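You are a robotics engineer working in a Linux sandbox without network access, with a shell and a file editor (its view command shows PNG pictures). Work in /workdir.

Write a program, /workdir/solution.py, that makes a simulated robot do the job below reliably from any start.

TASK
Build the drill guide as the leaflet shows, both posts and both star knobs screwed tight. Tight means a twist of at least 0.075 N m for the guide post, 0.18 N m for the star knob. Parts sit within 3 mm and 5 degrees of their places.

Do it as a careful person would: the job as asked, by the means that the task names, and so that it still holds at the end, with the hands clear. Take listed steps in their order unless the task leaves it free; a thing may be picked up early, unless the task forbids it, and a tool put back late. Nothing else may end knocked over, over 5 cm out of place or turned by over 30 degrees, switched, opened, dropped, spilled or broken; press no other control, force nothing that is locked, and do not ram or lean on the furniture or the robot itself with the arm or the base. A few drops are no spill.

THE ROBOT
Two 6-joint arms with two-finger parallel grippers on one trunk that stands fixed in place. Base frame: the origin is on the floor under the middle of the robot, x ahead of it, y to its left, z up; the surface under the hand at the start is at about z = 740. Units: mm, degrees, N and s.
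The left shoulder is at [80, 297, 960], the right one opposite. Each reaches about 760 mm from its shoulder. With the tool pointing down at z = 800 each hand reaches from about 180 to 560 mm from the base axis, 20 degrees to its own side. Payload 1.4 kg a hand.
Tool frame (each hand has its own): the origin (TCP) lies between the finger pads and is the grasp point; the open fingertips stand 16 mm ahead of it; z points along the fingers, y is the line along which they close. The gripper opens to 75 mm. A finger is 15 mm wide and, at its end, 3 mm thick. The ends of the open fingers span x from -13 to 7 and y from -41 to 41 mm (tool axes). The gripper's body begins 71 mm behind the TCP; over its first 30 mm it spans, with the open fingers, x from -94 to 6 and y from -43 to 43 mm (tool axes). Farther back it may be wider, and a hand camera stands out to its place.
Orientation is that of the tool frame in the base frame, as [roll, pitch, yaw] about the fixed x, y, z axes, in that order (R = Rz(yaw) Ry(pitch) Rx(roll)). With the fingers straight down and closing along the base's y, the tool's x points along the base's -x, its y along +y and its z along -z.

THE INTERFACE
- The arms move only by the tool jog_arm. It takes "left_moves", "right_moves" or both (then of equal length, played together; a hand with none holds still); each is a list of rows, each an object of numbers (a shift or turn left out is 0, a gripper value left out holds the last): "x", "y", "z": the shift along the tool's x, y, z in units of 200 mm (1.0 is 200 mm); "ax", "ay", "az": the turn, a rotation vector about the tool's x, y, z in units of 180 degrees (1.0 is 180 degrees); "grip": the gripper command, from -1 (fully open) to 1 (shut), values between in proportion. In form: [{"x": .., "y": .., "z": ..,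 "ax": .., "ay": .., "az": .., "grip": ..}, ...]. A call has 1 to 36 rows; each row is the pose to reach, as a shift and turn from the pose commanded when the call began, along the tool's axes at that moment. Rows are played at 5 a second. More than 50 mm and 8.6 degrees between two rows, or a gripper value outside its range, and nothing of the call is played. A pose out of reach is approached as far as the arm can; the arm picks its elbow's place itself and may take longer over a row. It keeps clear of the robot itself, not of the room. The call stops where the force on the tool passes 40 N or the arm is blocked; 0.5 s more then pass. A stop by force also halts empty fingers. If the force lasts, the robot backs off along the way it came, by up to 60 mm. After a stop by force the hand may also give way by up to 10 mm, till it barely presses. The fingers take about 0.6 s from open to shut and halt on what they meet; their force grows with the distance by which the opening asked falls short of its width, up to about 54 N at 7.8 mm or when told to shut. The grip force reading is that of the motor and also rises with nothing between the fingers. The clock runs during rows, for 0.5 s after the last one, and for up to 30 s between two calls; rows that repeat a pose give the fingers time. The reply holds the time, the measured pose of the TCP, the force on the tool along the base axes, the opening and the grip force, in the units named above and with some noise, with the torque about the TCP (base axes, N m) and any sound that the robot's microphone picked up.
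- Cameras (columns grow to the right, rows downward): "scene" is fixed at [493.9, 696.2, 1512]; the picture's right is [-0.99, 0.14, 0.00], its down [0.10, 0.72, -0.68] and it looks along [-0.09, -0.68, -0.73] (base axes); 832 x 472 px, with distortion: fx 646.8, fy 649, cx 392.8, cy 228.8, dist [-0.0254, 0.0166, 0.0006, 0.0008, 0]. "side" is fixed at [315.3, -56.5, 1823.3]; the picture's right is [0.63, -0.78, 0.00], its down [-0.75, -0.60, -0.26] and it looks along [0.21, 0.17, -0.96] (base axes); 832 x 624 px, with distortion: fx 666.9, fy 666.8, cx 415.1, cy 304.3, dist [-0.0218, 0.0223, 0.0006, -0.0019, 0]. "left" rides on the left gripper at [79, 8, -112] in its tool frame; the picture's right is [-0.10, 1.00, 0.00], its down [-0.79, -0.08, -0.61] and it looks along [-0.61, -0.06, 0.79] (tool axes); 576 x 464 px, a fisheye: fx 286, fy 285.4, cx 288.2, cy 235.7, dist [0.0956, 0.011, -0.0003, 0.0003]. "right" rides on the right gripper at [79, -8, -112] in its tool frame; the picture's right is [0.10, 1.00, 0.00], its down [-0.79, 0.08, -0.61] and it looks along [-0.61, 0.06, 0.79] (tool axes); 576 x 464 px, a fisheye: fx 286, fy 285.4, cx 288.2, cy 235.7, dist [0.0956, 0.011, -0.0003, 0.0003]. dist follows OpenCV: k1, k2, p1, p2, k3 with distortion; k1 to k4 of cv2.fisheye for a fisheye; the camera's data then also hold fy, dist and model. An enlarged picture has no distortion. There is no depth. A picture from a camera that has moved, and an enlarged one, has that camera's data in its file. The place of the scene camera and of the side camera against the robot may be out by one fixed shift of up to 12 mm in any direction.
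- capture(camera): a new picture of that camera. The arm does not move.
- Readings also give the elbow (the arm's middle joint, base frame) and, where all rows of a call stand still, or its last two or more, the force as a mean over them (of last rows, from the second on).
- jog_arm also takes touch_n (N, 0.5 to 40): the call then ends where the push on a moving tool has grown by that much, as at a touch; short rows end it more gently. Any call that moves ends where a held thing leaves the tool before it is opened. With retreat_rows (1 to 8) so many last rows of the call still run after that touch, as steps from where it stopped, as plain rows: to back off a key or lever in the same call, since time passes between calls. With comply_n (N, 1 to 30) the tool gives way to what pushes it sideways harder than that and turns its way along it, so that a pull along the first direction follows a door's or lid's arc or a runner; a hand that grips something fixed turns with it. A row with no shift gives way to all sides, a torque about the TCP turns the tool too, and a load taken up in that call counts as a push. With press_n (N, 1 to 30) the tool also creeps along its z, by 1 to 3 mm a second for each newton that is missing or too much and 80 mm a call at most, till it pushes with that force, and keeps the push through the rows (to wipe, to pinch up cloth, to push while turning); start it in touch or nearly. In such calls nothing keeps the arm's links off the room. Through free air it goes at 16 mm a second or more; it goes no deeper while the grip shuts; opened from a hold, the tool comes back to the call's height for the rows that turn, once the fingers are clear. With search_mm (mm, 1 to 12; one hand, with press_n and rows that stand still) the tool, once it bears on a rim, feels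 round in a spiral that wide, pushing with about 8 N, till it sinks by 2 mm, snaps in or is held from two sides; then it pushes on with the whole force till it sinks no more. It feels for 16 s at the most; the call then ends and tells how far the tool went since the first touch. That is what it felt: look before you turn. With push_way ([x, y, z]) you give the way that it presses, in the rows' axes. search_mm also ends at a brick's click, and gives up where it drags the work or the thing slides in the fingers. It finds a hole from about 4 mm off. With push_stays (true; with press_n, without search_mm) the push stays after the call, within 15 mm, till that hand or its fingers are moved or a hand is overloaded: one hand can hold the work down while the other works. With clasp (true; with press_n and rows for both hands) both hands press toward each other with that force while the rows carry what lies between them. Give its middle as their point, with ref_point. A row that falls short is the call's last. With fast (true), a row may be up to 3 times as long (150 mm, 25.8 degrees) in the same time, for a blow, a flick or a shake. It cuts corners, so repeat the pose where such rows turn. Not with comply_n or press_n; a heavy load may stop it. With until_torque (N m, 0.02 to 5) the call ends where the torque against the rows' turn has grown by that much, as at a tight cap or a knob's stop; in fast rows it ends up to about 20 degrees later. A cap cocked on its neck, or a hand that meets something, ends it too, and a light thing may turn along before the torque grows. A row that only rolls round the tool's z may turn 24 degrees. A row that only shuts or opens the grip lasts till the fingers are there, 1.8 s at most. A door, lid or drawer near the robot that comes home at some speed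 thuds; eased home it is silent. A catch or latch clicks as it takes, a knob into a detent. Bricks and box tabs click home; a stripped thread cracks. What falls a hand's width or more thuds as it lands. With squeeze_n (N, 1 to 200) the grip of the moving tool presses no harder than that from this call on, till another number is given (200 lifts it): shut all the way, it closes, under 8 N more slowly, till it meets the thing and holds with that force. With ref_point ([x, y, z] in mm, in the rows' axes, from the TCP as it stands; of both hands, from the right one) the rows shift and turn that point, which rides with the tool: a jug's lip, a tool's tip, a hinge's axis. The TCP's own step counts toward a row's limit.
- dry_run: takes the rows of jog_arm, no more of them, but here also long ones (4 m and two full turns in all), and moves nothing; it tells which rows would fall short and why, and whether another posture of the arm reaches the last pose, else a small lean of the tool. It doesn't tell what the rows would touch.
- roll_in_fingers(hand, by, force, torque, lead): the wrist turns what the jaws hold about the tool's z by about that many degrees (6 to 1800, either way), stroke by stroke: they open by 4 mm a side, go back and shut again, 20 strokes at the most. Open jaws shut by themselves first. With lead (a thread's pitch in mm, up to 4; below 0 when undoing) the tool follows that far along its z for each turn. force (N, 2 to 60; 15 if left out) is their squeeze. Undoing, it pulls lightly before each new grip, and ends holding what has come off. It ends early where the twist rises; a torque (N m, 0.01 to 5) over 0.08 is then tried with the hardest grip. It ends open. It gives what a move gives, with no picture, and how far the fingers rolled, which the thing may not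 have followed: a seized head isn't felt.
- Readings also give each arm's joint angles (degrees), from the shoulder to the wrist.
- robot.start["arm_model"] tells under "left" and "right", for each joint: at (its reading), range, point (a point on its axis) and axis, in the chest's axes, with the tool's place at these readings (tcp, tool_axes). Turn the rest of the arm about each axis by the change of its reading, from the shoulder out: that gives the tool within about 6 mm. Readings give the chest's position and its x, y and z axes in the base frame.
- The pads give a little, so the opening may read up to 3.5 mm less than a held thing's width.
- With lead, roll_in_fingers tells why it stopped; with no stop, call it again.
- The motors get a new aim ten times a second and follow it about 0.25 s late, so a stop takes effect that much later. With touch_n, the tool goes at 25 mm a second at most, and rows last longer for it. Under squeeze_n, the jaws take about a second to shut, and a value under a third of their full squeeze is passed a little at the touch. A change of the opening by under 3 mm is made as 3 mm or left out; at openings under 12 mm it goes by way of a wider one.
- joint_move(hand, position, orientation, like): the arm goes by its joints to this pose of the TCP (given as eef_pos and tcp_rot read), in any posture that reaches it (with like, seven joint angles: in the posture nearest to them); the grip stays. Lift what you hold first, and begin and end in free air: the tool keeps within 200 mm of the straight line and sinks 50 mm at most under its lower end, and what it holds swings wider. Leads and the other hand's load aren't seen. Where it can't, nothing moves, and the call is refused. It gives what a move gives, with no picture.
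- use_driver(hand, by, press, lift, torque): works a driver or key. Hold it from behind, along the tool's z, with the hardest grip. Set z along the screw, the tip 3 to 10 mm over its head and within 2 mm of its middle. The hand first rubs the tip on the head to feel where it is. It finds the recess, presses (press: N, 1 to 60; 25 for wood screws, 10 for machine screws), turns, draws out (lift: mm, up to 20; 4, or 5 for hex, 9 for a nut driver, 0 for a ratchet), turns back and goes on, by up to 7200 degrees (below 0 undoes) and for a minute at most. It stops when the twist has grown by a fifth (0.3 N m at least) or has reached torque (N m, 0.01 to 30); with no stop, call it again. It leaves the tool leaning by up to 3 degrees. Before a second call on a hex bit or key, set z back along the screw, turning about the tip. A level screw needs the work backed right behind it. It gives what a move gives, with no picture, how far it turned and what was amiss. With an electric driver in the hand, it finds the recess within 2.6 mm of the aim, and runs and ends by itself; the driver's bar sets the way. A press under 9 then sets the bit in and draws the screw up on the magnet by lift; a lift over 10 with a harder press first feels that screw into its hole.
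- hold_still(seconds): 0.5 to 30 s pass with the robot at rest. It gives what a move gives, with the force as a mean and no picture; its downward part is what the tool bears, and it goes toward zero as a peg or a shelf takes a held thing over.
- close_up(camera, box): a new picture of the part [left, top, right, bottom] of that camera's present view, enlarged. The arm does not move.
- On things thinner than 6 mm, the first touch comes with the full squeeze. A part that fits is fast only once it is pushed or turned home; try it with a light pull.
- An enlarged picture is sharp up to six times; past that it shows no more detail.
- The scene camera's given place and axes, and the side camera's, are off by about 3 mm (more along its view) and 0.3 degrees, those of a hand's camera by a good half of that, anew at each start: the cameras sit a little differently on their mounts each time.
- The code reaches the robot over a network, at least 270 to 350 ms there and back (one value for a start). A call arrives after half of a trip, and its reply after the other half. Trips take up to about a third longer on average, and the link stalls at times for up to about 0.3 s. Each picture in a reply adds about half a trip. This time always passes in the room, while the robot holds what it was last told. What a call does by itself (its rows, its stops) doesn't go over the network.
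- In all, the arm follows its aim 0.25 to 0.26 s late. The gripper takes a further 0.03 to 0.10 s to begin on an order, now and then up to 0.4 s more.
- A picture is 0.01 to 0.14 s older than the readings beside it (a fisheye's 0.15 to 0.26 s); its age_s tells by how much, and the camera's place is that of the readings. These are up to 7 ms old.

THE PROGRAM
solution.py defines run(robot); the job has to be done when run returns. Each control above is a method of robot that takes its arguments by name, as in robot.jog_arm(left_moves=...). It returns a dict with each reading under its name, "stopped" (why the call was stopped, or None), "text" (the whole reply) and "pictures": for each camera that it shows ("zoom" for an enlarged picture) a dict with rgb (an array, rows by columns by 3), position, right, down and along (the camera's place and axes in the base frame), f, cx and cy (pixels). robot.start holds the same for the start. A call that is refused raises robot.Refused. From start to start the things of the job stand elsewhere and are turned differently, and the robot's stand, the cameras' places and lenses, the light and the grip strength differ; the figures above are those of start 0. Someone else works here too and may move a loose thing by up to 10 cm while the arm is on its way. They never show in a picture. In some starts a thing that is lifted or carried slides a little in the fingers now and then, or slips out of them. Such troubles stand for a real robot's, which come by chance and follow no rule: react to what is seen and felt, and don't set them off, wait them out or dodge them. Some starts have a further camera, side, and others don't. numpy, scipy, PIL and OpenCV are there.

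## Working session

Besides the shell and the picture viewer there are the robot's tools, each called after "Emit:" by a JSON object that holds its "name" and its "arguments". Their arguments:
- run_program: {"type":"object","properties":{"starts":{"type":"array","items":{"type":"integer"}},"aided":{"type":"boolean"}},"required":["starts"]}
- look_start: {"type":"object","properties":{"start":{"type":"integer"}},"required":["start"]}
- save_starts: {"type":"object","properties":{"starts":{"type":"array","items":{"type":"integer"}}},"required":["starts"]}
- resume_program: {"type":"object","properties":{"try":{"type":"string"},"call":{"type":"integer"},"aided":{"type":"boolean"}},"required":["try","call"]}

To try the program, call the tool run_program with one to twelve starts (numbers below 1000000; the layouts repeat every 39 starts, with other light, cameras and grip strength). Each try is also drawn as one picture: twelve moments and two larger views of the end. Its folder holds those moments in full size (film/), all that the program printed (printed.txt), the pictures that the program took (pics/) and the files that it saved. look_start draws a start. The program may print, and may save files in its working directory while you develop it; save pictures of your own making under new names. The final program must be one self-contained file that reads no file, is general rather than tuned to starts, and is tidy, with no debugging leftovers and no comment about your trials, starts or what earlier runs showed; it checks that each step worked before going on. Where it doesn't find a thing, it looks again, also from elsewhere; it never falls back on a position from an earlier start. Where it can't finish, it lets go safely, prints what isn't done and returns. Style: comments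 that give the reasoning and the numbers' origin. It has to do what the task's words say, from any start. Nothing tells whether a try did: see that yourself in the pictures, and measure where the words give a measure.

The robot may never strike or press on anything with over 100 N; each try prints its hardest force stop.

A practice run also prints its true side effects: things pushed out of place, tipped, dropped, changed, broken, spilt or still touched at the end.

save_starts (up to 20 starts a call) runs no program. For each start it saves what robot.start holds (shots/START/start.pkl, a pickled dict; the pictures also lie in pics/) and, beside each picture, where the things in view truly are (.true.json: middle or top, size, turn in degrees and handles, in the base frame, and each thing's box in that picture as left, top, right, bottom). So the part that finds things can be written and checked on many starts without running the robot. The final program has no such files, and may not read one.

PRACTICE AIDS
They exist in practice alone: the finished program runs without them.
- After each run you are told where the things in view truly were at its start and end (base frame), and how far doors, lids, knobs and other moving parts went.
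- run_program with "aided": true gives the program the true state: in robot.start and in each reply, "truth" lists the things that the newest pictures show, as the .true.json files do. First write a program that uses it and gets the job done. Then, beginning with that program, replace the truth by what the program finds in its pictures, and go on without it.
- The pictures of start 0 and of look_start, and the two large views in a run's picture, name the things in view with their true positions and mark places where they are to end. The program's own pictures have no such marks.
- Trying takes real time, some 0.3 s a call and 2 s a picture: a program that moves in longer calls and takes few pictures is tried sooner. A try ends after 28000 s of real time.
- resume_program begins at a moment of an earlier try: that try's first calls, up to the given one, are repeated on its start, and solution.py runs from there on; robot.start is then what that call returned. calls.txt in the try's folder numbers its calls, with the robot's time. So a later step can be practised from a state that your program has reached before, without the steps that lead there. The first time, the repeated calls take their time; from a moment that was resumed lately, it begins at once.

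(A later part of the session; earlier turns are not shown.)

```bash
cd /workdir; cat src/a_geometry.py
```

```text
import collections
import contextlib
import functools
import itertools

import cv2
import numpy as np
from scipy.sparse.csgraph import dijkstra
from scipy.spatial import ConvexHull
from scipy.spatial.transform import Rotation

cv2.setNumThreads(1)

TABLE = 740.0       # height of the table top, from the task
UP = np.array([0.0, 0.0, 1.0])
DEG = np.pi / 180
TIP = np.array([0.0, 0.0, 12.0])    # the middle of the fingertips' pads, in the tool frame


# ---------------------------------------------------------------------------------------------
# Rigid poses: 4 x 4 matrices, in mm
# ---------------------------------------------------------------------------------------------

def pose(R=None, p=(0, 0, 0)):
    T = np.eye(4)
    if R is not None:
        T[:3, :3] = R
    T[:3, 3] = p
    return T


def shift(x=0.0, y=0.0, z=0.0):
    return pose(None, (x, y, z))


def inv(T):
    return pose(T[:3, :3].T, -T[:3, :3].T @ T[:3, 3])


def apply(T, points):
    return np.asarray(points, float) @ T[:3, :3].T + T[:3, 3]


def rot(vector):
    return cv2.Rodrigues(np.array(vector, float))[0]


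def rotvec(R):
    return Rotation.from_matrix(R[:3, :3]).as_rotvec()


def spun(degrees):
    return pose(rot(UP * degrees * DEG))


def step(six):
    """The pose reached by shifting and turning (a rotation vector) at the same time."""
    half = rot(np.divide(six[3:], 2))
    return pose(half @ half, half @ six[:3])


def difference(A, B):
    """Shift and rotation vector, in world axes, that take pose A to pose B."""
    return np.r_[B[:3, 3] - A[:3, 3], rotvec(B[:3, :3] @ A[:3, :3].T)]


def moved(T, six):
    """The inverse of difference()."""
    return pose(rot(six[3:]) @ T[:3, :3], T[:3, 3] + six[:3])


def adjoint(T):
    """Carries a small motion (shift, turn) from the frame T to the frame that T is given in."""
    A = np.zeros((6, 6))
    A[:3, :3] = A[3:, 3:] = T[:3, :3]
    A[:3, 3:] = np.cross(T[:3, 3], T[:3, :3].T).T
    return A


def norm(v):
    return np.linalg.norm(v, axis=-1)


def unit(v):
    return v / (norm(v)[..., None] + 1e-12)


def cross(a, b):
    return np.array([a[1] * b[2] - a[2] * b[1], a[2] * b[0] - a[0] * b[2], a[0] * b[1] - a[1] * b[0]])


def angle_about(axis, a, b):
    """The turn about the axis, in radians, from direction a to direction b."""
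    return np.arctan2(axis @ cross(a, b), a @ b - (a @ axis) * (b @ axis))


def heading(v):
    return np.arctan2(v[1], v[0]) / DEG


def lean(T):
    """Degrees between the frame's z and the vertical."""
    return np.arccos(np.clip(T[2, 2], -1, 1)) / DEG


def upright(T):
    """The same frame, stood straight about its origin."""
    axis = cross(T[:3, 2], UP)
    return pose(rot(unit(axis) * lean(T) * DEG) @ T[:3, :3], T[:3, 3])


def tool_pose(point, azimuth, tilt):
    """Fingers closing level, tilted from straight down towards the azimuth (degrees)."""
    return shift(*point) @ spun(azimuth) @ pose(rot([0, (180 - tilt) * DEG, 0]))


# ---------------------------------------------------------------------------------------------
# Shapes: edges to match in pictures, and solids that hide things or stand in the way
# ---------------------------------------------------------------------------------------------

class Shape:
    """Made of upright tubes and convex hulls. Each edge has a trust: the rims that touch the
    table merge with their own shadow and show 1 to 2 mm too wide, so they count little."""

    def __init__(self, colour=None, period=0):
        self.colour = colour
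        self.period = period    # degrees after which it looks the same again; 0 for round things
        self.finest = np.inf    # pixels per mm beyond which its texture spoils its outline
        self.curves, self.walls, self.tubes, self.hulls = [], [], [], []
        self.skin = np.zeros((0, 3))

    def curve(self, points, trust=1.0):
        points = np.array(points, float)
        run = np.r_[0, np.cumsum(norm(np.diff(points, axis=0)))]
        self.curves.append((points, run, trust))
        return self

    def circle(self, r, z, x=0.0, trust=1.0):
        a = np.linspace(0, 2 * np.pi, 73)
        return self.curve(np.c_[x + r * np.cos(a), r * np.sin(a), z + 0 * a], trust)

    def tube(self, r, z0, z1, x=0.0, bore=0.0, outline=True):
        self.tubes.append((x, r, bore, z0, z1))
        if outline:
            self.walls.append((x, r, z0, z1))
        a = np.linspace(0, 2 * np.pi, max(8, int(r)), endpoint=False)
        for z in np.linspace(z0, z1, 2 + int((z1 - z0) / 7)):
            self.skin = np.r_[self.skin, np.c_[x + r * np.cos(a), r * np.sin(a), z + 0 * a]]
        return self

    def hull(self, corners, spacing=7.0):
        corners = np.array(corners, float)
        hull = ConvexHull(corners)
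        self.hulls.append(np.unique(hull.equations.round(6), axis=0))
        points = [corners]
        for a, b, c in corners[hull.simplices]:
            n = 1 + int(max(norm(b - a), norm(c - a), norm(c - b)) / spacing)
            points.append([a + (b - a) * i / n + (c - a) * j / n
                           for i in range(n + 1) for j in range(n + 1 - i)])
        points = np.vstack(points)
        first = np.unique(np.round(points / spacing), axis=0, return_index=True)[1]
        self.skin = np.r_[self.skin, corners, points[first]]
        return self

    def box(self, xs, ys, zs, spacing=7.0):
        return self.hull([(x, y, z) for x in xs for y in ys for z in zs], spacing)

    def resting(self, point, azimuth, tilt):
        """Its pose on the table, with its middle over the point, tilted about its x axis."""
        T = spun(azimuth) @ pose(rot([tilt * DEG, 0, 0]))
        return shift(*(point[:2] - apply(T, self.bounds[0])[:2]), TABLE - apply(T, self.skin)[:, 2].min()) @ T

    def coloured(self):
        """The part of the skin that has the shape's colour."""
        return self.skin

    def bounds(self):
        """The middle of the box round the shape, its half sizes, and half its diagonal."""
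        low, high = self.skin.min(0), self.skin.max(0)
        return (low + high) / 2, (high - low) / 2, norm(high - low) / 2

    def edges(self, eye, spacing):
        """Points on the edges that an eye sees, with the edge's direction and trust at each."""
        curves = list(self.curves)
        for x, r, z0, z1 in self.walls:
            far = np.hypot(eye[0] - x, eye[1])
            if far > 1.05 * r:
                for a in np.arctan2(eye[1], eye[0] - x) + np.array([-1, 1]) * np.arccos(r / far):
                    ends = np.array([(x + r * np.cos(a), r * np.sin(a), z) for z in (z0, z1)])
                    curves.append((ends, np.array([0, z1 - z0]), 1.0))
        found = []
        for points, run, trust in curves:
            n = max(2, int(run[-1] / spacing))
            at = (np.arange(n) + 0.5) * run[-1] / n
            i = np.searchsorted(run, at) - 1
            way = unit(points[i + 1] - points[i])
            found.append(np.c_[points[i] + way * (at - run[i])[:, None], way, np.full(n, trust)])
        found = np.vstack(found)
        found = found[~self.hides(found[:, :3], eye, -0.15)]
        return found[:, :3], found[:, 3:6], found[:, 6]

    def hides(self, points, eye, grow):
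        """Which points the solids, grown by that much, hide from the eye."""
        far = norm(eye - points)
        way = unit(eye - points) + 1e-9
        flat = way[:, 0] ** 2 + way[:, 1] ** 2
        hidden = np.zeros(len(points), bool)

        def through_disc(x, r):
            mid = ((x - points[:, 0]) * way[:, 0] - points[:, 1] * way[:, 1]) / flat
            outside = ((points[:, 0] - x) ** 2 + points[:, 1] ** 2 - r * r) / flat
            half = np.sqrt(np.maximum(mid * mid - outside, 0))
            return mid - half, mid + half

        for x, r, bore, z0, z1 in self.tubes:
            low, high = ((z - points[:, 2]) / way[:, 2] for z in (z0 - grow, z1 + grow))
            a, b = through_disc(x, r + grow)
            a = np.maximum(np.maximum(np.minimum(low, high), a), 0)
            b = np.minimum(np.minimum(np.maximum(low, high), b), far)
            length = b - a
            if bore > max(grow, 0):
                c, d = through_disc(x, bore - grow)
                length -= np.maximum(np.minimum(b, d) - np.maximum(a, c), 0)
            hidden |= length > 0.05
        for planes in self.hulls:
            rate = way @ planes[:, :3].T + 1e-12
            at = (grow - points @ planes[:, :3].T - planes[:, 3]) / rate
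            enter = np.where(rate < 0, at, 0).max(1).clip(0)
            hidden |= np.minimum(np.where(rate > 0, at, np.inf).min(1), far) - enter > 0.05
        return hidden

    def distance(self, points):
        """The least distance of the points from the solids; below zero inside."""
        least = np.inf
        for x, r, bore, z0, z1 in self.tubes:
            out = np.hypot(points[:, 0] - x, points[:, 1])
            out = np.maximum(out - r, bore - out if bore else -r)
            up = np.maximum(points[:, 2] - z1, z0 - points[:, 2])
            both = np.where((out > 0) & (up > 0), np.hypot(out, up), np.maximum(out, up))
            least = min(least, both.min())
        for planes in self.hulls:
            least = min(least, (points @ planes[:, :3].T + planes[:, 3]).max(1).min())
        return least


def clearance(solids, others, enough):
    """The least distance between two lists of (shape, pose), up to enough."""
    least = enough
    for b, B in others:
        middle, half, radius = b.bounds
        back = inv(B)
        for a, A in solids:
            T = back @ A
            if norm(apply(T, a.bounds[0]) - middle) < a.bounds[2] + radius + least:
                points = apply(T, a.skin)
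                points = points[(np.abs(points - middle) < half + max(least, 1)).all(1)]
                if len(points):
                    least = min(least, b.distance(points))
    return least


# The parts' measures below were taken from enlarged pictures. Each origin is the middle of the
# part's underside, and x runs along the line of the two posts.
POST_X = 60.0       # from the middle of the base to each post
PLATE = 9.6         # the thickness of the base
BOSS_TOP = 26.0
POCKET_FLOOR = 5.0
POST_LENGTH = 181.0
POST_FOOT = 14.0    # the threaded end that goes into the boss
POST_SHOULDER = 153.6


def base_shape():
    s = Shape("teal", 180)
    for z, trust in ((PLATE, 1.0), (0.0, 0.05)):
        for k in (-1, 1):
            s.curve([(85 * k, -37, z), (85 * k, 37, z)], trust)
            s.curve([(-67, 54.9 * k, z), (67, 54.9 * k, z)], trust)
    s.hull([(x * i, y * j, z) for x, y in ((84.8, 38), (79, 49), (68, 54.7))
            for i in (-1, 1) for j in (-1, 1) for z in (0, 9.5)], 12)
    for x in (-POST_X, POST_X):
        s.tube(12.95, 10, BOSS_TOP, x, bore=6.5).circle(12.95, BOSS_TOP - 0.2, x)
        s.circle(12.95, 10, x, 0.2).circle(6.5, BOSS_TOP, x).circle(5.3, BOSS_TOP - 1.2, x)
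    s.tube(28.85, 10, 16, bore=23.9).circle(28.85, 15.8).circle(28.85, 10, 0, 0.2)
    return s.circle(23.9, 16).circle(22.45, 14.6)


def ring_shape(colour, r, height, mouth, bore, bevel):
    """The bore is chamfered on top, and the outer rim may be below."""
    s = Shape(colour).tube(r, 0, height, bore=mouth)
    s.circle(r - 0.15, height - 0.15).circle(r - 0.1, bevel, trust=0.05).circle(r - bevel, 0, trust=0.05)
    return s.circle(mouth, height).circle(bore, height - mouth + bore).circle(bore, 0)


def bush_shape():
    s = Shape("steel").tube(9.4, 20, 32).tube(6, 0, 20)
    return s.circle(9.2, 31.8).circle(9.4, 20, trust=0.3).circle(3.4, 32).circle(5.7, 0.3)


def post_shape():
    s = Shape("steel").tube(6, POST_FOOT, POST_SHOULDER - 1).tube(4.9, 0.5, POST_FOOT)
    s.tube(2.95, POST_SHOULDER, POST_LENGTH - 0.5).circle(2.7, POST_LENGTH - 0.3)
    s.circle(6, POST_SHOULDER - 1).circle(5, POST_SHOULDER)
    return s.circle(6, POST_FOOT).circle(4.6, 0.3)


def spring_shape():
    s = Shape("steel").tube(9.5, 0, 55, bore=7.5)
    s.finest = 1.3      # the coils blur into a grey tube
    return s.circle(9.5, 54.5).circle(7.5, 54.5, trust=0.3).circle(9.5, 0.5, trust=0.05)


def carriage_shape():
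    s = Shape("teal", 180).box((-50, 50), (-8.7, 8.7), (56.8, 80.7))
    s.tube(17.85, 52.5, 84.7).circle(17.85, 84.7).circle(17.85, 52.5)
    for k in (-1, 1):
        x = k * POST_X
        s.tube(13.35, 49, 85.2, x, bore=6.45)
        s.circle(13.35, 85.2, x).circle(6.45, 85.2, x).circle(13.35, 49, x, 0.05)
        for y in (-8.7, 8.7):
            for z in (56.8, 80.7):
                s.curve([(19 * k, y, z), (46 * k, y, z)])
    s.coloured = s.skin
    s.tube(14.6, 16, 52.5).tube(6, 0, 16, outline=False)
    s.tube(11, 84.7, 87, outline=False).circle(11, 87)
    # The hexagonal drive shank: 10 mm across its flats, with two corners on the y axis.
    a = np.arange(30, 391, 60) * DEG
    top = np.c_[5.75 * np.cos(a), 5.75 * np.sin(a), 104 + 0 * a]
    for corner in top[:6]:
        s.curve([corner, corner - 17 * UP], 0.3)
    return s.curve(top, 0.3).hull(np.r_[top[:6], top[:6] - 17 * UP])


def yoke_shape():
    s = Shape("red", 180).tube(35.85, 0, 16, bore=25.9)
    s.circle(35.85, 15.8).circle(25.9, 15.8)
    s.circle(35.85, 0.2, trust=0.05).circle(25.9, 0.2, trust=0.05)
    for k in (-1, 1):
        x = k * POST_X
        s.tube(12.45, 0, 16, x, bore=3.45).box((32 * k, 52 * k), (-9.3, 9.3), (0, 15.4))
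        s.circle(12.45, 15.8, x).circle(3.45, 15.8, x).circle(12.45, 0.2, x, 0.05)
        for y in (-9.3, 9.3):
            s.curve([(36 * k, y, 15.4), (50 * k, y, 15.4)])
            s.curve([(36 * k, y, 0.2), (50 * k, y, 0.2)], 0.05)
    return s


def knob_shape():
    s = Shape("black", 60).tube(8.5, 0, 9).circle(8.5, 0.2, trust=0.05).circle(3.2, 20)
    a = np.arange(0, 361, 5) * DEG
    r = 13.4 + 1.33 * np.cos(6 * a)
    for z, scale in ((9.0, 1.0), (18.5, 1.0), (20.0, 0.89)):
        s.curve(np.c_[scale * r * np.cos(a), scale * r * np.sin(a), z + 0 * a])
    s.tube(11.9, 9, 19.8, outline=False)
    return s.hull([(13.4 * np.cos(b), 13.4 * np.sin(b), z) for b in a[:-1:12] for z in (9, 18.5)])


def rack_shape():
    """The wooden block with the posts and the bush in it."""
    s = Shape("wood", 360).box((-95, 95), (-40, 40), (0, 34), 12)
    for z, trust in ((34, 1.0), (0, 0.05)):
        s.curve([(-95, -40, z), (95, -40, z), (95, 40, z), (-95, 40, z), (-95, -40, z)], trust)
    return s


def rest_shape():
    """The wooden stand under the carriage; only in the way, never looked for."""
    s = Shape().box((-80, 80), (-32, 32), (0, 8), 12)
    return s.box((-76, -44), (-21, 21), (8, 62), 12).box((44, 76), (-21, 21), (8, 62), 12)


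def finger_shape(side):
    """One finger, in the tool frame, with its pad at y = 0."""
    def mirrored(points):
        return np.array(points, float) * [1, side, 1]

    s = Shape()
    s.hull(mirrored([(6, 0, 16), (6, 2.6, 16), (-6.6, 0, 15), (-6.6, 2.6, 15),
                     (6, 1, -11.5), (6, 7.7, -11.5), (-29, 0.6, -11.5), (-29, 7.7, -11.5)]), 3.5)
    s.hull(mirrored([(6, 1, -11.5), (6, 7.7, -11.5), (-29, 0.6, -11.5), (-29, 7.7, -11.5),
                     (-62, 2, -47), (-62, 22, -47), (6, 2, -47), (6, 22, -47)]))
    s.hull(mirrored([(-62, 2, -47), (-62, 22, -47), (6, 2, -47), (6, 22, -47)]
                    + [(x, y, z) for x in (6, -102) for y in (3, 28) for z in (-60, -76)]))
    # Its outline against the table, as the hand's own camera sees it.
    for ends in ([(3.2, 0, 15.6), (-5.5, -0.1, 14.7)], [(-9.4, 0, 11.4), (-29.3, 0.6, -12.1)],
                 [(6, 3, 14.1), (5.9, 7.15, -8.8)], [(5.9, 8.65, -14), (6.1, 17.55, -35.8)],
                 [(5.3, 0.95, 16), (5.7, 1.7, 16.1)]):
        s.curve(mirrored(ends))
    return s


def gripper_shape():
    """The gripper's body and motor."""
    s = Shape().box((-100, 9), (-46, 46), (-100, -71)).tube(30, -200, -100, -44)
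    s.box((-100, 6), (-30, 30), (-71, -59))     # the fingers' racks
    return s.box((-98, -70), (-20, 20), (-122, -100))


SHAPES = {
    "base": base_shape(), "insert": ring_shape("orange", 22, 24, 7.8, 6.4, 1.2), "bush": bush_shape(),
    "post": post_shape(), "seat": ring_shape("yellow", 13, 14, 7.7, 6.7, 0.15), "spring": spring_shape(),
    "carriage": carriage_shape(), "yoke": yoke_shape(), "knob": knob_shape(),
    "rack": rack_shape(), "rest": rest_shape(), "gripper": gripper_shape(),
    "finger+": finger_shape(1), "finger-": finger_shape(-1),
    # A tilted cube on a bar; wide enough for either hand, as the two sit to opposite sides.
    "camera": Shape().box((-14, 75), (-16, 16), (-128, -114))
                     .hull([(x, y, z) for x, z in ((87, -105), (70, -118), (101, -122), (84, -136)) for y in (-21, 21)]),
    # The wrist's two motors, in the frame of the last joint's housing.
    "wrist": Shape().box((-148, -70), (-32, 32), (-230, -148), 10)
                    .box((-110, -10), (-42, 42), (-285, -200), 10),
    "forearm": Shape().tube(45, -30, 270),
    # The robot's own platform and mast, in the chest's frame, and the foot of an arm under its shoulder.
    "trunk": Shape().box((-150, 172), (-445, 445), (-220, -96), 300).tube(50, -96, 500, -38),
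    "foot": Shape().tube(60, -60, 75),
}
```

```bash
cd /workdir; cat src/d_finding.py
```

```text
# ---------------------------------------------------------------------------------------------
# Finding the things on the table
# ---------------------------------------------------------------------------------------------

COUNTS = {"base": 1, "carriage": 1, "yoke": 1, "insert": 1, "seat": 2, "knob": 2, "spring": 2,
          "rack": 1, "bush": 1, "post": 2}
RACK_SLOTS = (("post", 0, 6), ("post", -65, 6), ("bush", 60, 14))   # x along the rack, and z
REST_HEIGHT = 14.0      # of the carriage's lowest point, as it lies on its rest
# The tilts at which a part may come to lie after a fall: leaning on something, on its side, upside
# down. Springs and the yoke are the same either way up.
FALLEN = {"base": [], "carriage": [90], "yoke": [], "insert": [25, 90, 155, 180], "seat": [25, 90, 155, 180],
          "knob": [55, 90, 180], "spring": [90], "bush": [80, 180], "post": [90]}
LYING = {kind: tilt for kind, tilts in FALLEN.items() for tilt in tilts if abs(tilt - 90) < 20}
Fallen = collections.namedtuple("Fallen", "kind near radius")      # and where it is likely to lie
SURE = 0.5              # chance likenesses seldom get a support this high
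REACH = 720.0           # beyond this from both shoulders nothing can be picked up

# Poses to look from: x, y (to the hand's own side), azimuth and tilt. The camera sees from about
# the tilt to 40 degrees beyond it, so the first two cover the table's near and far half.
LOOKOUTS = ((360, 215, 0, 8), (450, 200, 0, 26), (400, 60, -20, 15), (400, 400, 0, 15),
            (290, 250, 0, 0), (480, 60, -25, 30), (480, 380, 20, 30))
LOOKOUT_HEIGHT = 1030.0     # 85 mm over the finished guide


class Finder(Cell):
    def in_reach(self, points):
        far = np.min([norm((points - arm.shoulder)[..., :2]) for arm in self.arms], 0)
        return (far < REACH) & (points[..., 0] > 120)

    def loose(self, kind):
        """The things of that kind that are neither built in nor held."""
        return [t for t in self.of_kind(kind) if not t.fitted and t.parent not in self.arms]

    def all_found(self, kind):
        return len(self.of_kind(kind)) == COUNTS[kind] and all(t.proof > SURE for t in self.loose(kind))

    def unexplained(self, view, points, seen, through=None):
        """Which of the points show neither the robot nor a thing that is surely there, of another
        kind than the one named."""
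        arm, eye = view.arm, view.arm.camera.pose[:3, 3]
        known = [(t.shape, t.pose) for t in self.things if t.kind != through
                 and (t in seen or t.root.proof > SURE or t.parent in seen + self.arms or t.kind == "rest")]
        return ~(hidden(points, eye, arm.solids()[:3], 3) | hidden(points, eye, known, 4)
                 | hidden(points, eye, self.other(arm).solids(), 25))

    def amid_table(self, view, patch, seen):
        """Whether mostly table shows round a patch of the picture. Round the leaflet's drawings it
        doesn't: the table keeps its tint within 0.12 even in shadow, and paper is 0.18 or more off."""
        inner, outer = (cv2.dilate(np.uint8(patch), np.ones((size, size))) for size in (5, 15))
        ring = np.argwhere(outer > inner)
        ring = ring[self.unexplained(view, view.on_level(ring[:, ::-1], TABLE), seen)]
        return (norm(view.tint[tuple(ring.T)] - view.arm.table_tint) < 0.15).sum() >= 0.5 * len(ring)

    def blob_guesses(self, view, mask, kinds, seen, fallen):
        """Takes the largest unexplained patch that has the size of one of these kinds out of the
        mask, and returns each kind that it might be, with its pose."""
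        bases = self.of_kind("base") if fallen and fallen.kind in kinds and "base" not in kinds else []
        mask[rows, columns] = self.unexplained(view, view.on_level(np.c_[columns, rows], TABLE), seen, bases and "base")
        count, labels = cv2.connectedComponents(cv2.morphologyEx(np.uint8(mask), cv2.MORPH_CLOSE, np.ones((3, 3))))
        sizes = np.bincount(labels.ravel())
        for label in sorted((i for i in range(1, count) if sizes[i] > 20), key=lambda i: -sizes[i]):
            blob, guesses = np.argwhere(labels == label)[:, ::-1], []
            centre = view.on_level([blob.mean(0)], TABLE + PLATE + 8)
            on_plate = any(base.shape.distance(apply(inv(base.pose), centre - 10 * UP)) < 0 for base in bases)
            for kind in kinds:
                shape, postures = SHAPES[kind], [(0, 0)] * (kind not in ("bush", "post") and not on_plate)
                if fallen and kind == fallen.kind and norm((centre[0] - fallen.near)[:2]) < fallen.radius:
                    postures += [(0, 3)] * (kind != "post") + [
                        (turn, tilt) for tilt in FALLEN[kind] for turn in range(0, 360, 30 if tilt < 180 else 360)
                        if turn % 180 == 90 or kind not in ("post", "spring")]
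                for turn, tilt in postures:
                    raised = shift(z=PLATE * on_plate + REST_HEIGHT * (kind == "carriage" and not tilt))
                    level = apply(raised @ shape.resting(UP, 0, tilt), shape.coloured)[:, 2].mean()
                    spots = view.on_level(blob, level)[:, :2]
                    longest = np.linalg.eigh(np.cov(spots.T))[1][:, 1]
                    T = raised @ shape.resting(spots.mean(0), heading(longest) + turn, tilt)
                    area = ConvexHull(view.pixels_of(apply(T, shape.coloured))).volume
                    if self.in_reach(T[:3, 3]) and 0.2 < len(blob) / area < 1.7:
                        guesses.append((kind, T))
            # The carriage is raised, and may show against the leaflet.
            if guesses and ("carriage" in kinds or self.amid_table(view, labels == label, seen)):
                mask[labels == label] = False
                return guesses
        return []

    def rack_guesses(self, view, seen):
        """The rack is of the table's own colour, so it is sought by its outline: the picture is laid
        flat at the heights of its top and its foot, and a rectangle is slid over both."""
        cell, half = 3.0, 36
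        length, width, height = 2 * SHAPES["rack"].bounds[1]
        grid = np.stack(np.meshgrid(np.arange(200, 860, cell), np.arange(-600, 600, cell), TABLE), 3)[:, :, 0]
        slopes = []
        for z in (height, 0):
            points = grid.reshape(-1, 3) + z * UP
            pixels = view.pixels_of(points)
            usable = view.within(pixels, 8)
            usable[usable] = self.unexplained(view, points[usable], seen)
            flat = cv2.remap(view.log.mean(2), np.float32(pixels).reshape(len(grid), -1, 2), None, cv2.INTER_LINEAR)
            slopes.append([cv2.Sobel(flat, -1, *order) / 8 * usable.reshape(flat.shape) for order in ((1, 0), (0, 1))])
        scores = np.zeros((45, *grid.shape[:2]))
        for i, (turn, sides) in itertools.product(range(45), ((0, (length, width)), (90, (width, length)))):
            T, lines = spun(4 * i + turn), np.zeros((2 * half + 1,) * 2, np.float32)
            for side in (-1, 1):
                ends = apply(T, np.c_[np.array([(-1, side), (1, side)]) * sides / 2, [0, 0]])
                cv2.line(lines, *np.round(ends[:, :2] / cell + half).astype(int).tolist(), 1.0)
            lines *= sides[0] / (length + width) / lines.sum()
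            for weight, (gx, gy) in zip((1, 0.5), slopes):
                clear = (np.abs(gx * T[0, 1] + gy * T[1, 1]) - np.abs(gx * T[0, 0] + gy * T[1, 0])).clip(0)
                scores[i] += weight * cv2.filter2D(np.float32(clear / (clear + 0.03)), -1, lines)
        best = scores.max(0) * self.in_reach(grid)
        for _ in range(3):
            at = np.unravel_index(best.argmax(), best.shape)
            self.note("  rack guess", grid[at], 4 * scores.argmax(0)[at], best[at])  # DBG
            if best[at] > 0.25:
                yield [("rack", shift(*grid[at]) @ spun(4 * scores.argmax(0)[at] + turn)) for turn in (0, 180)]
            best[norm(grid - grid[at]) < 15] = 0

    def enter(self, kind, T, seen):
        """Lists a thing at a rough pose: as a known one that was near there, as the least sure one if
        all of its kind are known already, and else as a new one. Returns it and what stands in it."""
        sigma = spread(100, 0.1, 0.05, {"rack": 3, "knob": 15}.get(kind, 8) * bool(SHAPES[kind].period))
        if lean(T) > 1:     # it has fallen, and may lie on something
            sigma = spread(100, 4, 3, 3 if kind == "post" else 10)
        near = [t for t in self.loose(kind) if t not in seen and norm(t.pose[:3, 3] - T[:3, 3]) < 25]
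        if near or len(self.of_kind(kind)) == COUNTS[kind]:
            thing = min(near or self.loose(kind), key=lambda t: t.proof)
            thing.proof *= not near
            flipped = kind == "base" and thing.pose[:3, 0] @ T[:3, 0] < 0
            thing.put(None, T @ spun(180 * flipped), np.zeros(6))
        else:
            thing = Thing(self.belief, kind, None, T, np.zeros(6))
            self.things = self.things + [thing] + [
                Thing(self.belief, part, thing, shift(x, 0, z), spread(0.7, 0.3, 1.5 * (part == "post"), 0))
                for part, x, z in RACK_SLOTS if kind == "rack"]
        thing.loosen(sigma)
        return [thing] + [t for t in self.things if t.parent is thing]

    def identify(self, arm, guesses, seen):
        """Tries the guesses in one enlarged picture. Enters the best and returns it, if it matches."""
        points = [apply(T, SHAPES[kind].skin) for kind, T in guesses]
        points += [apply(T, [(-65, 0, POST_LENGTH)]) for kind, T in guesses if kind == "rack"]
        view = self.picture(arm, np.vstack(points), 15)
        best, things = (0, None), self.things
        for kind, T in guesses:
            # With more freedom a fallen thing fits a little better, and only a dropped one is likely to lie.
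            dropped = len(self.of_kind(kind)) < COUNTS[kind]
            handicap = 0.05 * (lean(T) > 1) + 0.15 * (lean(T) > 1 and not dropped)
            with self.belief.trial():
                group = self.enter(kind, T, seen)
                least = max(0.42, group[0].proof + 0.08)
                found = self.fit(view, group if kind == "rack" else group[:1], 0.3)
                support = sum(t.support for t in found) / (len(group) if kind == "rack" else 1)
                self.note("  try", kind, T[:2, 3], "%.0f %.2f" % (lean(T), support))  # DBG
                if group[0] in found and support - handicap > max(least, best[0]):
                    best = support - handicap, (kind, T)
            self.things = things
        if best[1] is None:
            return []
        kind, T = best[1]
        group = self.enter(kind, T, seen)
        self.fit(view, group, 0.3)
        [self.tell(t) for t in group]  # DBG
        if kind == "carriage" and lean(T) < 1:
            for rest in self.of_kind("rest"):
                self.forget(rest)
            self.things = self.things + [
                Thing(self.belief, "rest", None, shift(z=-REST_HEIGHT) @ group[0].pose, np.zeros(6))]
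        return group

    def scan(self, arm, fallen=None):
        """Looks over the table: checks the known things, and enters new and moved ones. What may have
        fallen is also sought lying."""
        view = self.picture(arm)
        if arm.table_tint is None:
            # From a lookout, the middle of the picture's upper half is nearly all table.
            arm.table_tint = np.median(view.tint[60:200, 160:420], (0, 1))
        standing = [t for t in self.things if t.kind != "rest" and t.parent not in self.arms]
        seen = self.fit(view, sorted(standing, key=lambda t: (t.kind != "base", t.parent is not None)))
        for thing in standing:
            # Before a doubtful thing is sought elsewhere, its own place gets a closer look.
            if (thing.proof < SURE and not thing.fitted and view.within(view.pixels_of([thing.middle]), 20)[0]
                    and not hidden(thing.middle[None], arm.camera.pose[:3, 3], arm.solids()[:3])[0]):
                seen += self.look(arm, [thing], border=20, doubts=(4,))

        def seek(*kinds):
            mask = view.painted(SHAPES[kinds[0]].colour)
            for _ in range(6):
                wanted = [kind for kind in kinds if not self.all_found(kind)]
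                guesses = wanted and self.blob_guesses(view, mask, wanted, seen, fallen)
                if not guesses:
                    break
                seen.extend(self.identify(arm, guesses, seen))

        # The base comes first: its outline also tells how the camera truly stands to the table.
        seek("base", "carriage")
        for kind in ("yoke", "insert", "seat"):
            seek(kind)
        if all(rack.missed and len(self.family(rack)) > 1 for rack in self.of_kind("rack")):
            for guesses in self.rack_guesses(view, seen):
                seen += self.identify(arm, guesses, seen)
                if any(t.kind == "rack" for t in seen):
                    break
        seek("knob", "spring")
        if fallen and SHAPES[fallen.kind].colour == "steel":
            seek(fallen.kind)

    def lookouts(self):
        """The arms and poses to look over the table from."""
        for x, y, azimuth, tilt in LOOKOUTS:
            for arm in self.arms[::-1]:
                side = np.sign(arm.shoulder[1])
                yield arm, tool_pose((x, y * side, LOOKOUT_HEIGHT), azimuth * side, tilt)

    def park(self, arm):
        """Takes the hand out of the other's way, high up at its own side."""
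        side = np.sign(arm.shoulder[1])
        T = tool_pose((330, 400 * side, LOOKOUT_HEIGHT), 20 * side, 10)
        if norm(arm.pose[:3, 3] - T[:3, 3]) > 30:
            self.travel(arm, T)

    def go_looking(self, arm, T):
        """Goes to a lookout; False if there is no room."""
        q = arm.posture(T, 0)
        if q is None or self.room(arm, q, alone=True) < 25:
            return False
        with contextlib.suppress(Blocked):
            if self.room(arm, q) < 30:
                self.park(self.other(arm))
            self.travel(arm, T, None if arm.held else 75)
            return True
        return False

    def survey(self):
        """Finds all things, from as many lookouts as it takes."""
        for i, (arm, T) in enumerate(self.lookouts()):
            if i >= 4 and all(self.all_found(kind) for kind in COUNTS if kind != "rack"):
                break
            if self.go_looking(arm, T):
                if arm.table_tint is None:
                    self.calibrate(arm)
                self.scan(arm)

    def search(self, kind, near):
        """Looks for all loose things of that kind from one lookout after another, the nearest first."""
        def distance(lookout):
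            return norm(apply(lookout[1], (-100, 0, 260))[:2] - near[:2])

        for i, (arm, T) in enumerate(sorted(self.lookouts(), key=distance)):
            if self.go_looking(arm, T):
                self.scan(arm, Fallen(kind, near, 250 + 50 * i))
            if self.all_found(kind):
                return
        gone = [thing for thing in self.loose(kind) if thing.proof < SURE / 2]
        if gone == self.loose(kind):
            raise Failed("the %s is nowhere to be seen" % kind)
        for thing in gone:
            self.forget(thing)
```

```bash
cd /workdir; sed -n 1,290p src/e_hands.py
```

```text
# ---------------------------------------------------------------------------------------------
# Taking parts and putting them in place
# ---------------------------------------------------------------------------------------------

TILTS = (0, 10, 20, 28, 36, 44, 52, 60)
ALL_ROUND = range(0, 360, 10)
ACROSS = [a + b for a in (0, 180) for b in range(-50, 51, 10)]      # fingers clear of the two posts
CREEP = 3.3     # mm that a press of 6 N or more goes through free air in each row but the first


class Grip:
    """How a kind of part is held: its width between the pads, how high over its foot the fingers
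    end, the squeeze, the hand's best tilt, and the ways that it may point in the part's frame.
    A part that has fallen over is held at one of the waists, which are heights over its foot."""

    def __init__(self, width, low, squeeze, waists, tilt=10, azimuths=ALL_ROUND, lobes=0, flat=0):
        self.width, self.low, self.squeeze, self.waists = width, low, squeeze, waists
        self.tilt, self.azimuths = tilt, azimuths
        # Six-sided things: how much wider they are over their corners, and an azimuth that meets two
        # flats. Taken at another, they turn in the fingers.
        self.lobes, self.flat = lobes, flat
        self.opening = min(width + lobes + 14, 75)

    def holds(self, gap):
        """Whether fingers that stopped at this gap are on the part. The pads give by up to 3.5 mm."""
        return self.width - 4 < gap < self.width + self.lobes + 2

    def way(self, azimuth, tilt, height=None, short=0):
        """The tool's pose in the part's frame. The fingers may stop some mm short of the hold."""
        c, s = np.cos(tilt * DEG), np.sin(tilt * DEG)
        if height is None and self.low is None:     # a post: its top is to stay 13 mm from the gripper
            height = POST_LENGTH - 46 / c - TIP[2] * c
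        elif height is None:    # the fingertip's lowest corner is 4 mm beyond TIP and 6 mm aside
            height = self.low + 4 * c + 6 * s
        return tool_pose(UP * height, azimuth, tilt) @ shift(z=-TIP[2] - short)

    def off_flat(self, azimuth):
        """How far the part will turn in fingers that close on it at this azimuth."""
        return ((azimuth - self.flat + 30) % 60 - 30) * bool(self.lobes)

    def fallen_holds(self, shape, T):
        """The holds on a part that lies: from above, nearly level, and clear of the table."""
        tips = [(x, side * (self.opening / 2 + y), 16) for x in (-6, 6) for y in (0, 2.6) for side in (-1, 1)]
        for azimuth, tilt, height in itertools.product(self.azimuths, range(-180, 180, 6), self.waists):
            tool = T @ self.way(azimuth, tilt, height)
            if tool[2, 2] < -0.55 and abs(tool[2, 1]) < 0.52:
                short = max(int(np.ceil((apply(tool, tips)[:, 2].min() - TABLE - 1.2) / tool[2, 2])), 0)
                # The pads still have to reach beyond the part's axis.
                if (4 - short) * abs(np.sin(tilt * DEG)) + 6 * abs(np.cos(tilt * DEG)) > 2.5 and short < 7:
                    half = (self.width + self.lobes) / 2 + 1.5
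                    fingers = [(SHAPES["finger" + sign], tool @ shift(0, y, -short)) for sign, y in (("+", half), ("-", -half))]
                    if clearance(fingers, [(shape, T)], 1) > 0.3:
                        yield azimuth, tilt, height, short

    def choices(self, part, putting):
        """The cost, and the arguments for way(), of each hold on the part; cheapest first. The hand's
        tilt counts as it will be when the part is put in, or else as it is when it is taken."""
        T = part.pose
        holds = itertools.product(self.azimuths, TILTS, [None], [0]) if lean(T) < 12 else self.fallen_holds(part.shape, T)
        costs = []
        for hold in holds:
            tool = T @ self.way(*hold)
            tilt = (hold[1] - self.tilt) / 12 if putting or lean(T) < 12 else (180 - lean(tool)) / 25
            costs.append((tilt ** 2 + (self.off_flat(hold[0]) / 7) ** 2 + (tool[2, 1] / 0.2) ** 2, hold))
        return sorted(costs, key=lambda pair: pair[0])


# At a tilt of 10 degrees a push from below goes through the wrist's axes. At other tilts the soft
# wrist gives way, and the part is carried sideways. Seats and springs want more tilt: with it the
# hand can take them farther down their posts.
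GRIPS = {
    "base": Grip(57.7, 10.2, 54, [], 8, ACROSS),    # by the rim round its pocket
    "insert": Grip(44, 13.5, 35, [12, 18]), "bush": Grip(18.8, 22.5, 40, [25]),
    "post": Grip(12, None, 45, [90]), "seat": Grip(26, 2.5, 25, [7], 30), "spring": Grip(19.4, 28, 18, [32], 20),
    "carriage": Grip(10, 89, 54, [96], 15, lobes=1.5, flat=30),     # by its shank
    "yoke": Grip(71.7, 3, 40, [8], 10, ACROSS),
    "knob": Grip(25.5, 7, 35, [13], lobes=4),
}
# To move it about on the table, a fallen carriage is held by its chuck, and a post by either end too.
SHIFTING_GRIPS = dict(GRIPS, carriage=Grip(29.2, 28, 54, [32]), post=Grip(12, None, 54, [30, 85, 135]))


class Place:
    """Where a part belongs, in the frame of the base. Coming down, the part has to pass narrow gates:
    each is the height of a rim in the work, and the play that the part has there. They stand at
    each x in mouths, and meet the part at under above its foot. A threaded part stands short of
    home by thread until it is screwed."""

    def __init__(self, base, kind, x, z, gates, mouths=None, under=0.0, thread=0.0):
        self.base, self.kind, self.local = base, kind, shift(x, 0, z)
        self.under, self.thread = under, thread
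        self.gates = [(level - z - under, play) for level, play in gates]
        self.entry = self.gates[0][0]
        self.mouths = [shift(m, 0, gates[0][0]) for m in mouths or [x]]
        self.turns = (0, 180) if mouths else ALL_ROUND
        self.falls = kind in ("seat", "spring")     # it is let go on its post, and slides home
        # The height down to which the hand has to be able to follow the part, at least.
        self.followed = self.entry - 45 if self.falls else 35 * (kind == "carriage")
        self.part, self.tries, self.stuck, self.done = None, 0, 0, False

    @property
    def pose(self):
        return self.base.pose @ self.local

    def watched(self):
        """For each mouth, the corners of the space round it."""
        corners = list(itertools.product((-13, 13), (-13, 13), (-10, 22)))
        return [apply(self.base.pose @ mouth, corners) for mouth in self.mouths]

    def miss(self, part):
        """How far the part is from here: mm sideways, mm above, and degrees of lean."""
        T = inv(self.pose) @ part.pose
        return norm(T[:2, 3]), T[2, 3], lean(T)


class Hands(Finder):
    # Planning --------------------------------------------------------------------------------

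    def ease(self, arm, poses, gap, close):
        """How well the arm can work at all these poses: 0 with 14 mm of room, a straight wrist and
        a bent elbow. With the elbow nearly straight, its play puts the hand 5 mm off, unseen."""
        if any(apply(poses[0], SHAPES[name].skin)[:, 2].min() < TABLE + 2 for name in ("camera", "gripper")):
            return -np.inf
        postures = list(itertools.takewhile(lambda q: q is not None, map(arm.posture, poses)))
        if len(postures) < len(poses):
            return -np.inf
        room = min(self.room(arm, q, gap, 14, close, alone=True) for q in postures)
        if room < 2:
            return -np.inf
        q = postures[0]
        cramped = any(arm.posture(T, 8) is None for T in poses)
        stretched = max(4.5 - min(arm.bend(q) for q in postures) / (10 * DEG), 0)
        return 6 * np.log(room / 14) - 1.5 * abs(q[5]) - 2 * abs(q[4] - np.pi / 2) - 2 * cramped - stretched ** 2

    def ease_of_taking(self, arm, part, grip, T):
        """For the tool at the pose T."""
        close = [part, part.parent] + self.of_kind("rest") * (part.kind == "carriage")
        return self.ease(arm, [T, self.stand_off(part, T), shift(z=35) @ T], grip.opening, close)

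    def touched(self, part, place):
        """What the fingers and the part come close to at the place: all of the work but the far post."""
        return [part] + [t for t in self.family(place.base)
                         if t.kind != "post" or abs(t.local[0, 3] - place.local[0, 3]) < 70]

    def ease_of_putting(self, part, place, arm, way):
        """For the tool at that pose in the frame of the place."""
        poses = [shift(z=height) @ place.pose @ way for height in (place.entry + 22, place.followed)]
        return self.ease(arm, poses, GRIPS[part.kind].opening, self.touched(part, place))

    def takes(self, part, grip, putting):
        """The grip's choices on the part as it is now, and how well an arm can take it by each."""
        T = part.pose
        return grip.choices(part, putting), functools.cache(
            lambda arm, *hold: self.ease_of_taking(arm, part, grip, T @ grip.way(*hold)))

    def plan(self, part, grip, takes, leaving, turns):
        """How best to take the part and leave it with one of these turns about its own axis: the score,
        the arm, the tool's pose in the part's frame, and the turn. Leaving rates an arm and a hold."""
        best, (choices, taking) = (-np.inf, None, None, None), takes
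        for arm in sorted(self.arms, key=lambda a: norm(a.shoulder - part.middle)):
            for cost, (azimuth, *others) in choices:
                if -cost - 1 < best[0] or cost > 50:
                    break
                score = taking(arm, azimuth, *others) - cost
                if score > best[0]:
                    aligned = azimuth - grip.off_flat(azimuth)
                    ease, turn = max((leaving(arm, (aligned + turn) % 360, *others), turn) for turn in turns)
                    if score + ease > best[0]:
                        best = score + ease, arm, grip.way(azimuth, *others), turn
                        hold = azimuth, *others  # DBG
            if best[0] > -8:
                break
        self.planned = best[1] and (part.kind, best[1].side, best[0], hold)  # DBG
        return best

    def watch_from_aside(self, helper, points, things, keep_off):
        """Brings the free hand's camera to see the points from another side than the working hand's,
        whose shapes at work are keep_off. False, with the hand parked, if there is no such place."""
        middle = points.mean(0)
        first = unit((middle - self.other(helper).camera.pose[:3, 3]) * [1, 1, 0])
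        solids = self.other(helper).solids() + self.fixtures
        solids += [(t.shape, t.pose) for t in self.things if t not in things]
        rated = []
        for azimuth, dip, far in itertools.product(range(-120, 121, 12), (15, 25, 38, 52), (220, 275, 330, 390)):
            way = apply(spun(azimuth), [np.cos(dip * DEG), 0, -np.sin(dip * DEG)])
            # The points are to appear 20 degrees above the picture's middle, clear of the fingers.
            T = tool_pose((0, 0, 0), azimuth, 90 - dip - 18)
            T = shift(*(middle - far * way - apply(T, helper.mount[:3, 3]))) @ T
            q = helper.posture(T)
            if q is not None and q[2] < 148 * DEG:      # folded farther, the arm meets the trunk
                across = abs(cross(first, unit(way * [1, 1, 0]))[2])
                rated.append((min(across, 0.95) - abs(dip - 25) / 150 - far / 600 - 0.05 * abs(q[5])
                              - hidden(points, middle - far * way, solids).mean(), T, q))
        blocked = []
        for _, T, q in sorted(rated, key=lambda r: -r[0]):
            if (len(blocked) < 5 and all(norm(q - other) > 25 * DEG for other in blocked)
                    and self.room(helper, q, 75) > 25 and clearance(helper.solids(q, 75), keep_off, 45) >= 45):
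                with contextlib.suppress(Blocked):
                    self.travel(helper, T, 75, persist=False)
                    self.note("viewpoint", _, q / DEG)  # DBG
                    return True
                blocked.append(q)
        self.note("no viewpoint")  # DBG
        self.park(helper)
        return False

    # Taking and setting down -----------------------------------------------------------------

    @staticmethod
    def way_out(part, T):
        """Tall things are come at and left along the fingers, as their tops are in the way above."""
        tall = part.kind in ("post", "spring") or (part.kind == "seat" and part.root.kind == "base")
        return -T[:3, 2] if tall else UP

    def stand_off(self, part, T):
        """Where the hand first looks at the part, before it goes to T. In a new posture it may be 12 mm
        off, so the fingertips stay above the top of a post."""
        far = 80 if part.kind == "post" and T[2, 2] < -0.9 else 50
        return shift(*(far * self.way_out(part, T))) @ T

    def back_off(self, arm, part, distance=30):
        self.move(arm, shift(*(distance * self.way_out(part, arm.pose))) @ arm.pose, pace=0.3)

    def check_hold(self, arm):
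        """Measures anew how the part lies in the fingers, where it may have slid. False if it can't be seen."""
        arm.held.doubt(1.5)
        return bool(self.look(arm, [arm.held], border=20, doubts=(4, 12)))

    def release(self, arm):
        arm.held = None
        self.set_gap(arm, arm.grip.opening, rest=2)

    def grasp(self, arm, part, grip, way):
        """Takes the part with the tool at that pose in the part's frame, and lifts it clear."""
        expected, out = part.middle, self.way_out(part, part.pose @ way)
        self.park(self.other(arm))
        self.travel(arm, self.stand_off(part, part.pose @ way), grip.opening)
        # It, or something beside it, may have been moved while the hand was on its way.
        part.loosen(spread(1 if part.parent else 3, 0, 0, 2 * bool(part.shape.period)))
        self.scan(arm)
        if not self.look(arm, [part], border=25, doubts=(6,)):
            raise Lost(part)
        if norm(part.middle - expected) > 25 or self.ease_of_taking(arm, part, grip, part.pose @ way) == -np.inf:
            raise Failed("things have moved round the %s" % part.kind)
        for height, within, pace in ((20, 1.2, 0.5), (0, 0.8, 0.3)):
            self.settle(arm, shift(*(height * out)) @ part.pose @ way, within, pace=pace)
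            if not self.look(arm, [part], doubts=(2,)) and part.missed:
                self.back_off(arm, part, 50 - height)
                raise Lost(part)
        self.settle(arm, part.pose @ way, 1.5, pace=0.3)
        self.tell(part)  # DBG
        self.note("at grasp", difference(part.pose @ way, arm.pose) * [1, 1, 1, 57, 57, 57], arm.force, "err", arm.pose[:3, 3] - arm.read[:3, 3])  # DBG
        self.set_gap(arm, 0, squeeze_n=grip.squeeze)
        self.note("closed", arm.gap, self.reply[arm.side + "_gripper_force"], arm.force)  # DBG
        if not grip.holds(arm.gap):
            self.set_gap(arm, grip.opening)
            self.back_off(arm, part, 50)
            raise Lost(part, "did not come between the fingers")
        out = part.pose[:3, 2] if part.parent else UP
        part.hand_over(arm)
        arm.held, arm.grip, arm.source = part, grip, part.pose
        self.belief.loosen(part, spread(0.8, 0.5, 0.7, 2 * bool(part.shape.period)))
        self.move(arm, shift(*(45 * out)) @ arm.pose, pace=0.3, rest=2)
        self.check_hold(arm)
        self.note("lifted", arm.gap, arm.force, difference(inv(way), part.local) * [1, 1, 1, 57, 57, 57])  # DBG
        self.tell(part)  # DBG

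    def lower(self, arm, goal, force=6):
        """Creeps down to the true pose goal, or until the hand pushes with that force."""
        for _ in range(5):
            before = arm.read
            path = arm.as_read(goal)[:3, 3] - before[:3, 3]
            depth = min(-path[2], 60)
            self.jog(arm, [arm.aim], rest=max(round(depth / CREEP), 1), press_n=force,
                     push_way=(unit(path) @ before[:3, :3]).tolist())
            self.note("  lower", depth, difference(before, arm.read) * [1, 1, 1, 57, 57, 57], arm.force)  # DBG
            gone = before[2, 3] - arm.read[2, 3]
            if gone < 15 or -path[2] - gone < 12:
                break

    def set_down(self, arm, T):
        """Leaves the held part in the pose T, on the table or on what it was taken from."""
        part = arm.held
        self.travel(arm, shift(z=32) @ T @ inv(part.local))
        self.check_hold(arm)
        self.settle(arm, shift(z=32) @ T @ inv(part.local), pace=0.3, tries=2)
        self.lower(arm, shift(z=-10) @ T @ inv(part.local))
        self.release(arm)
```

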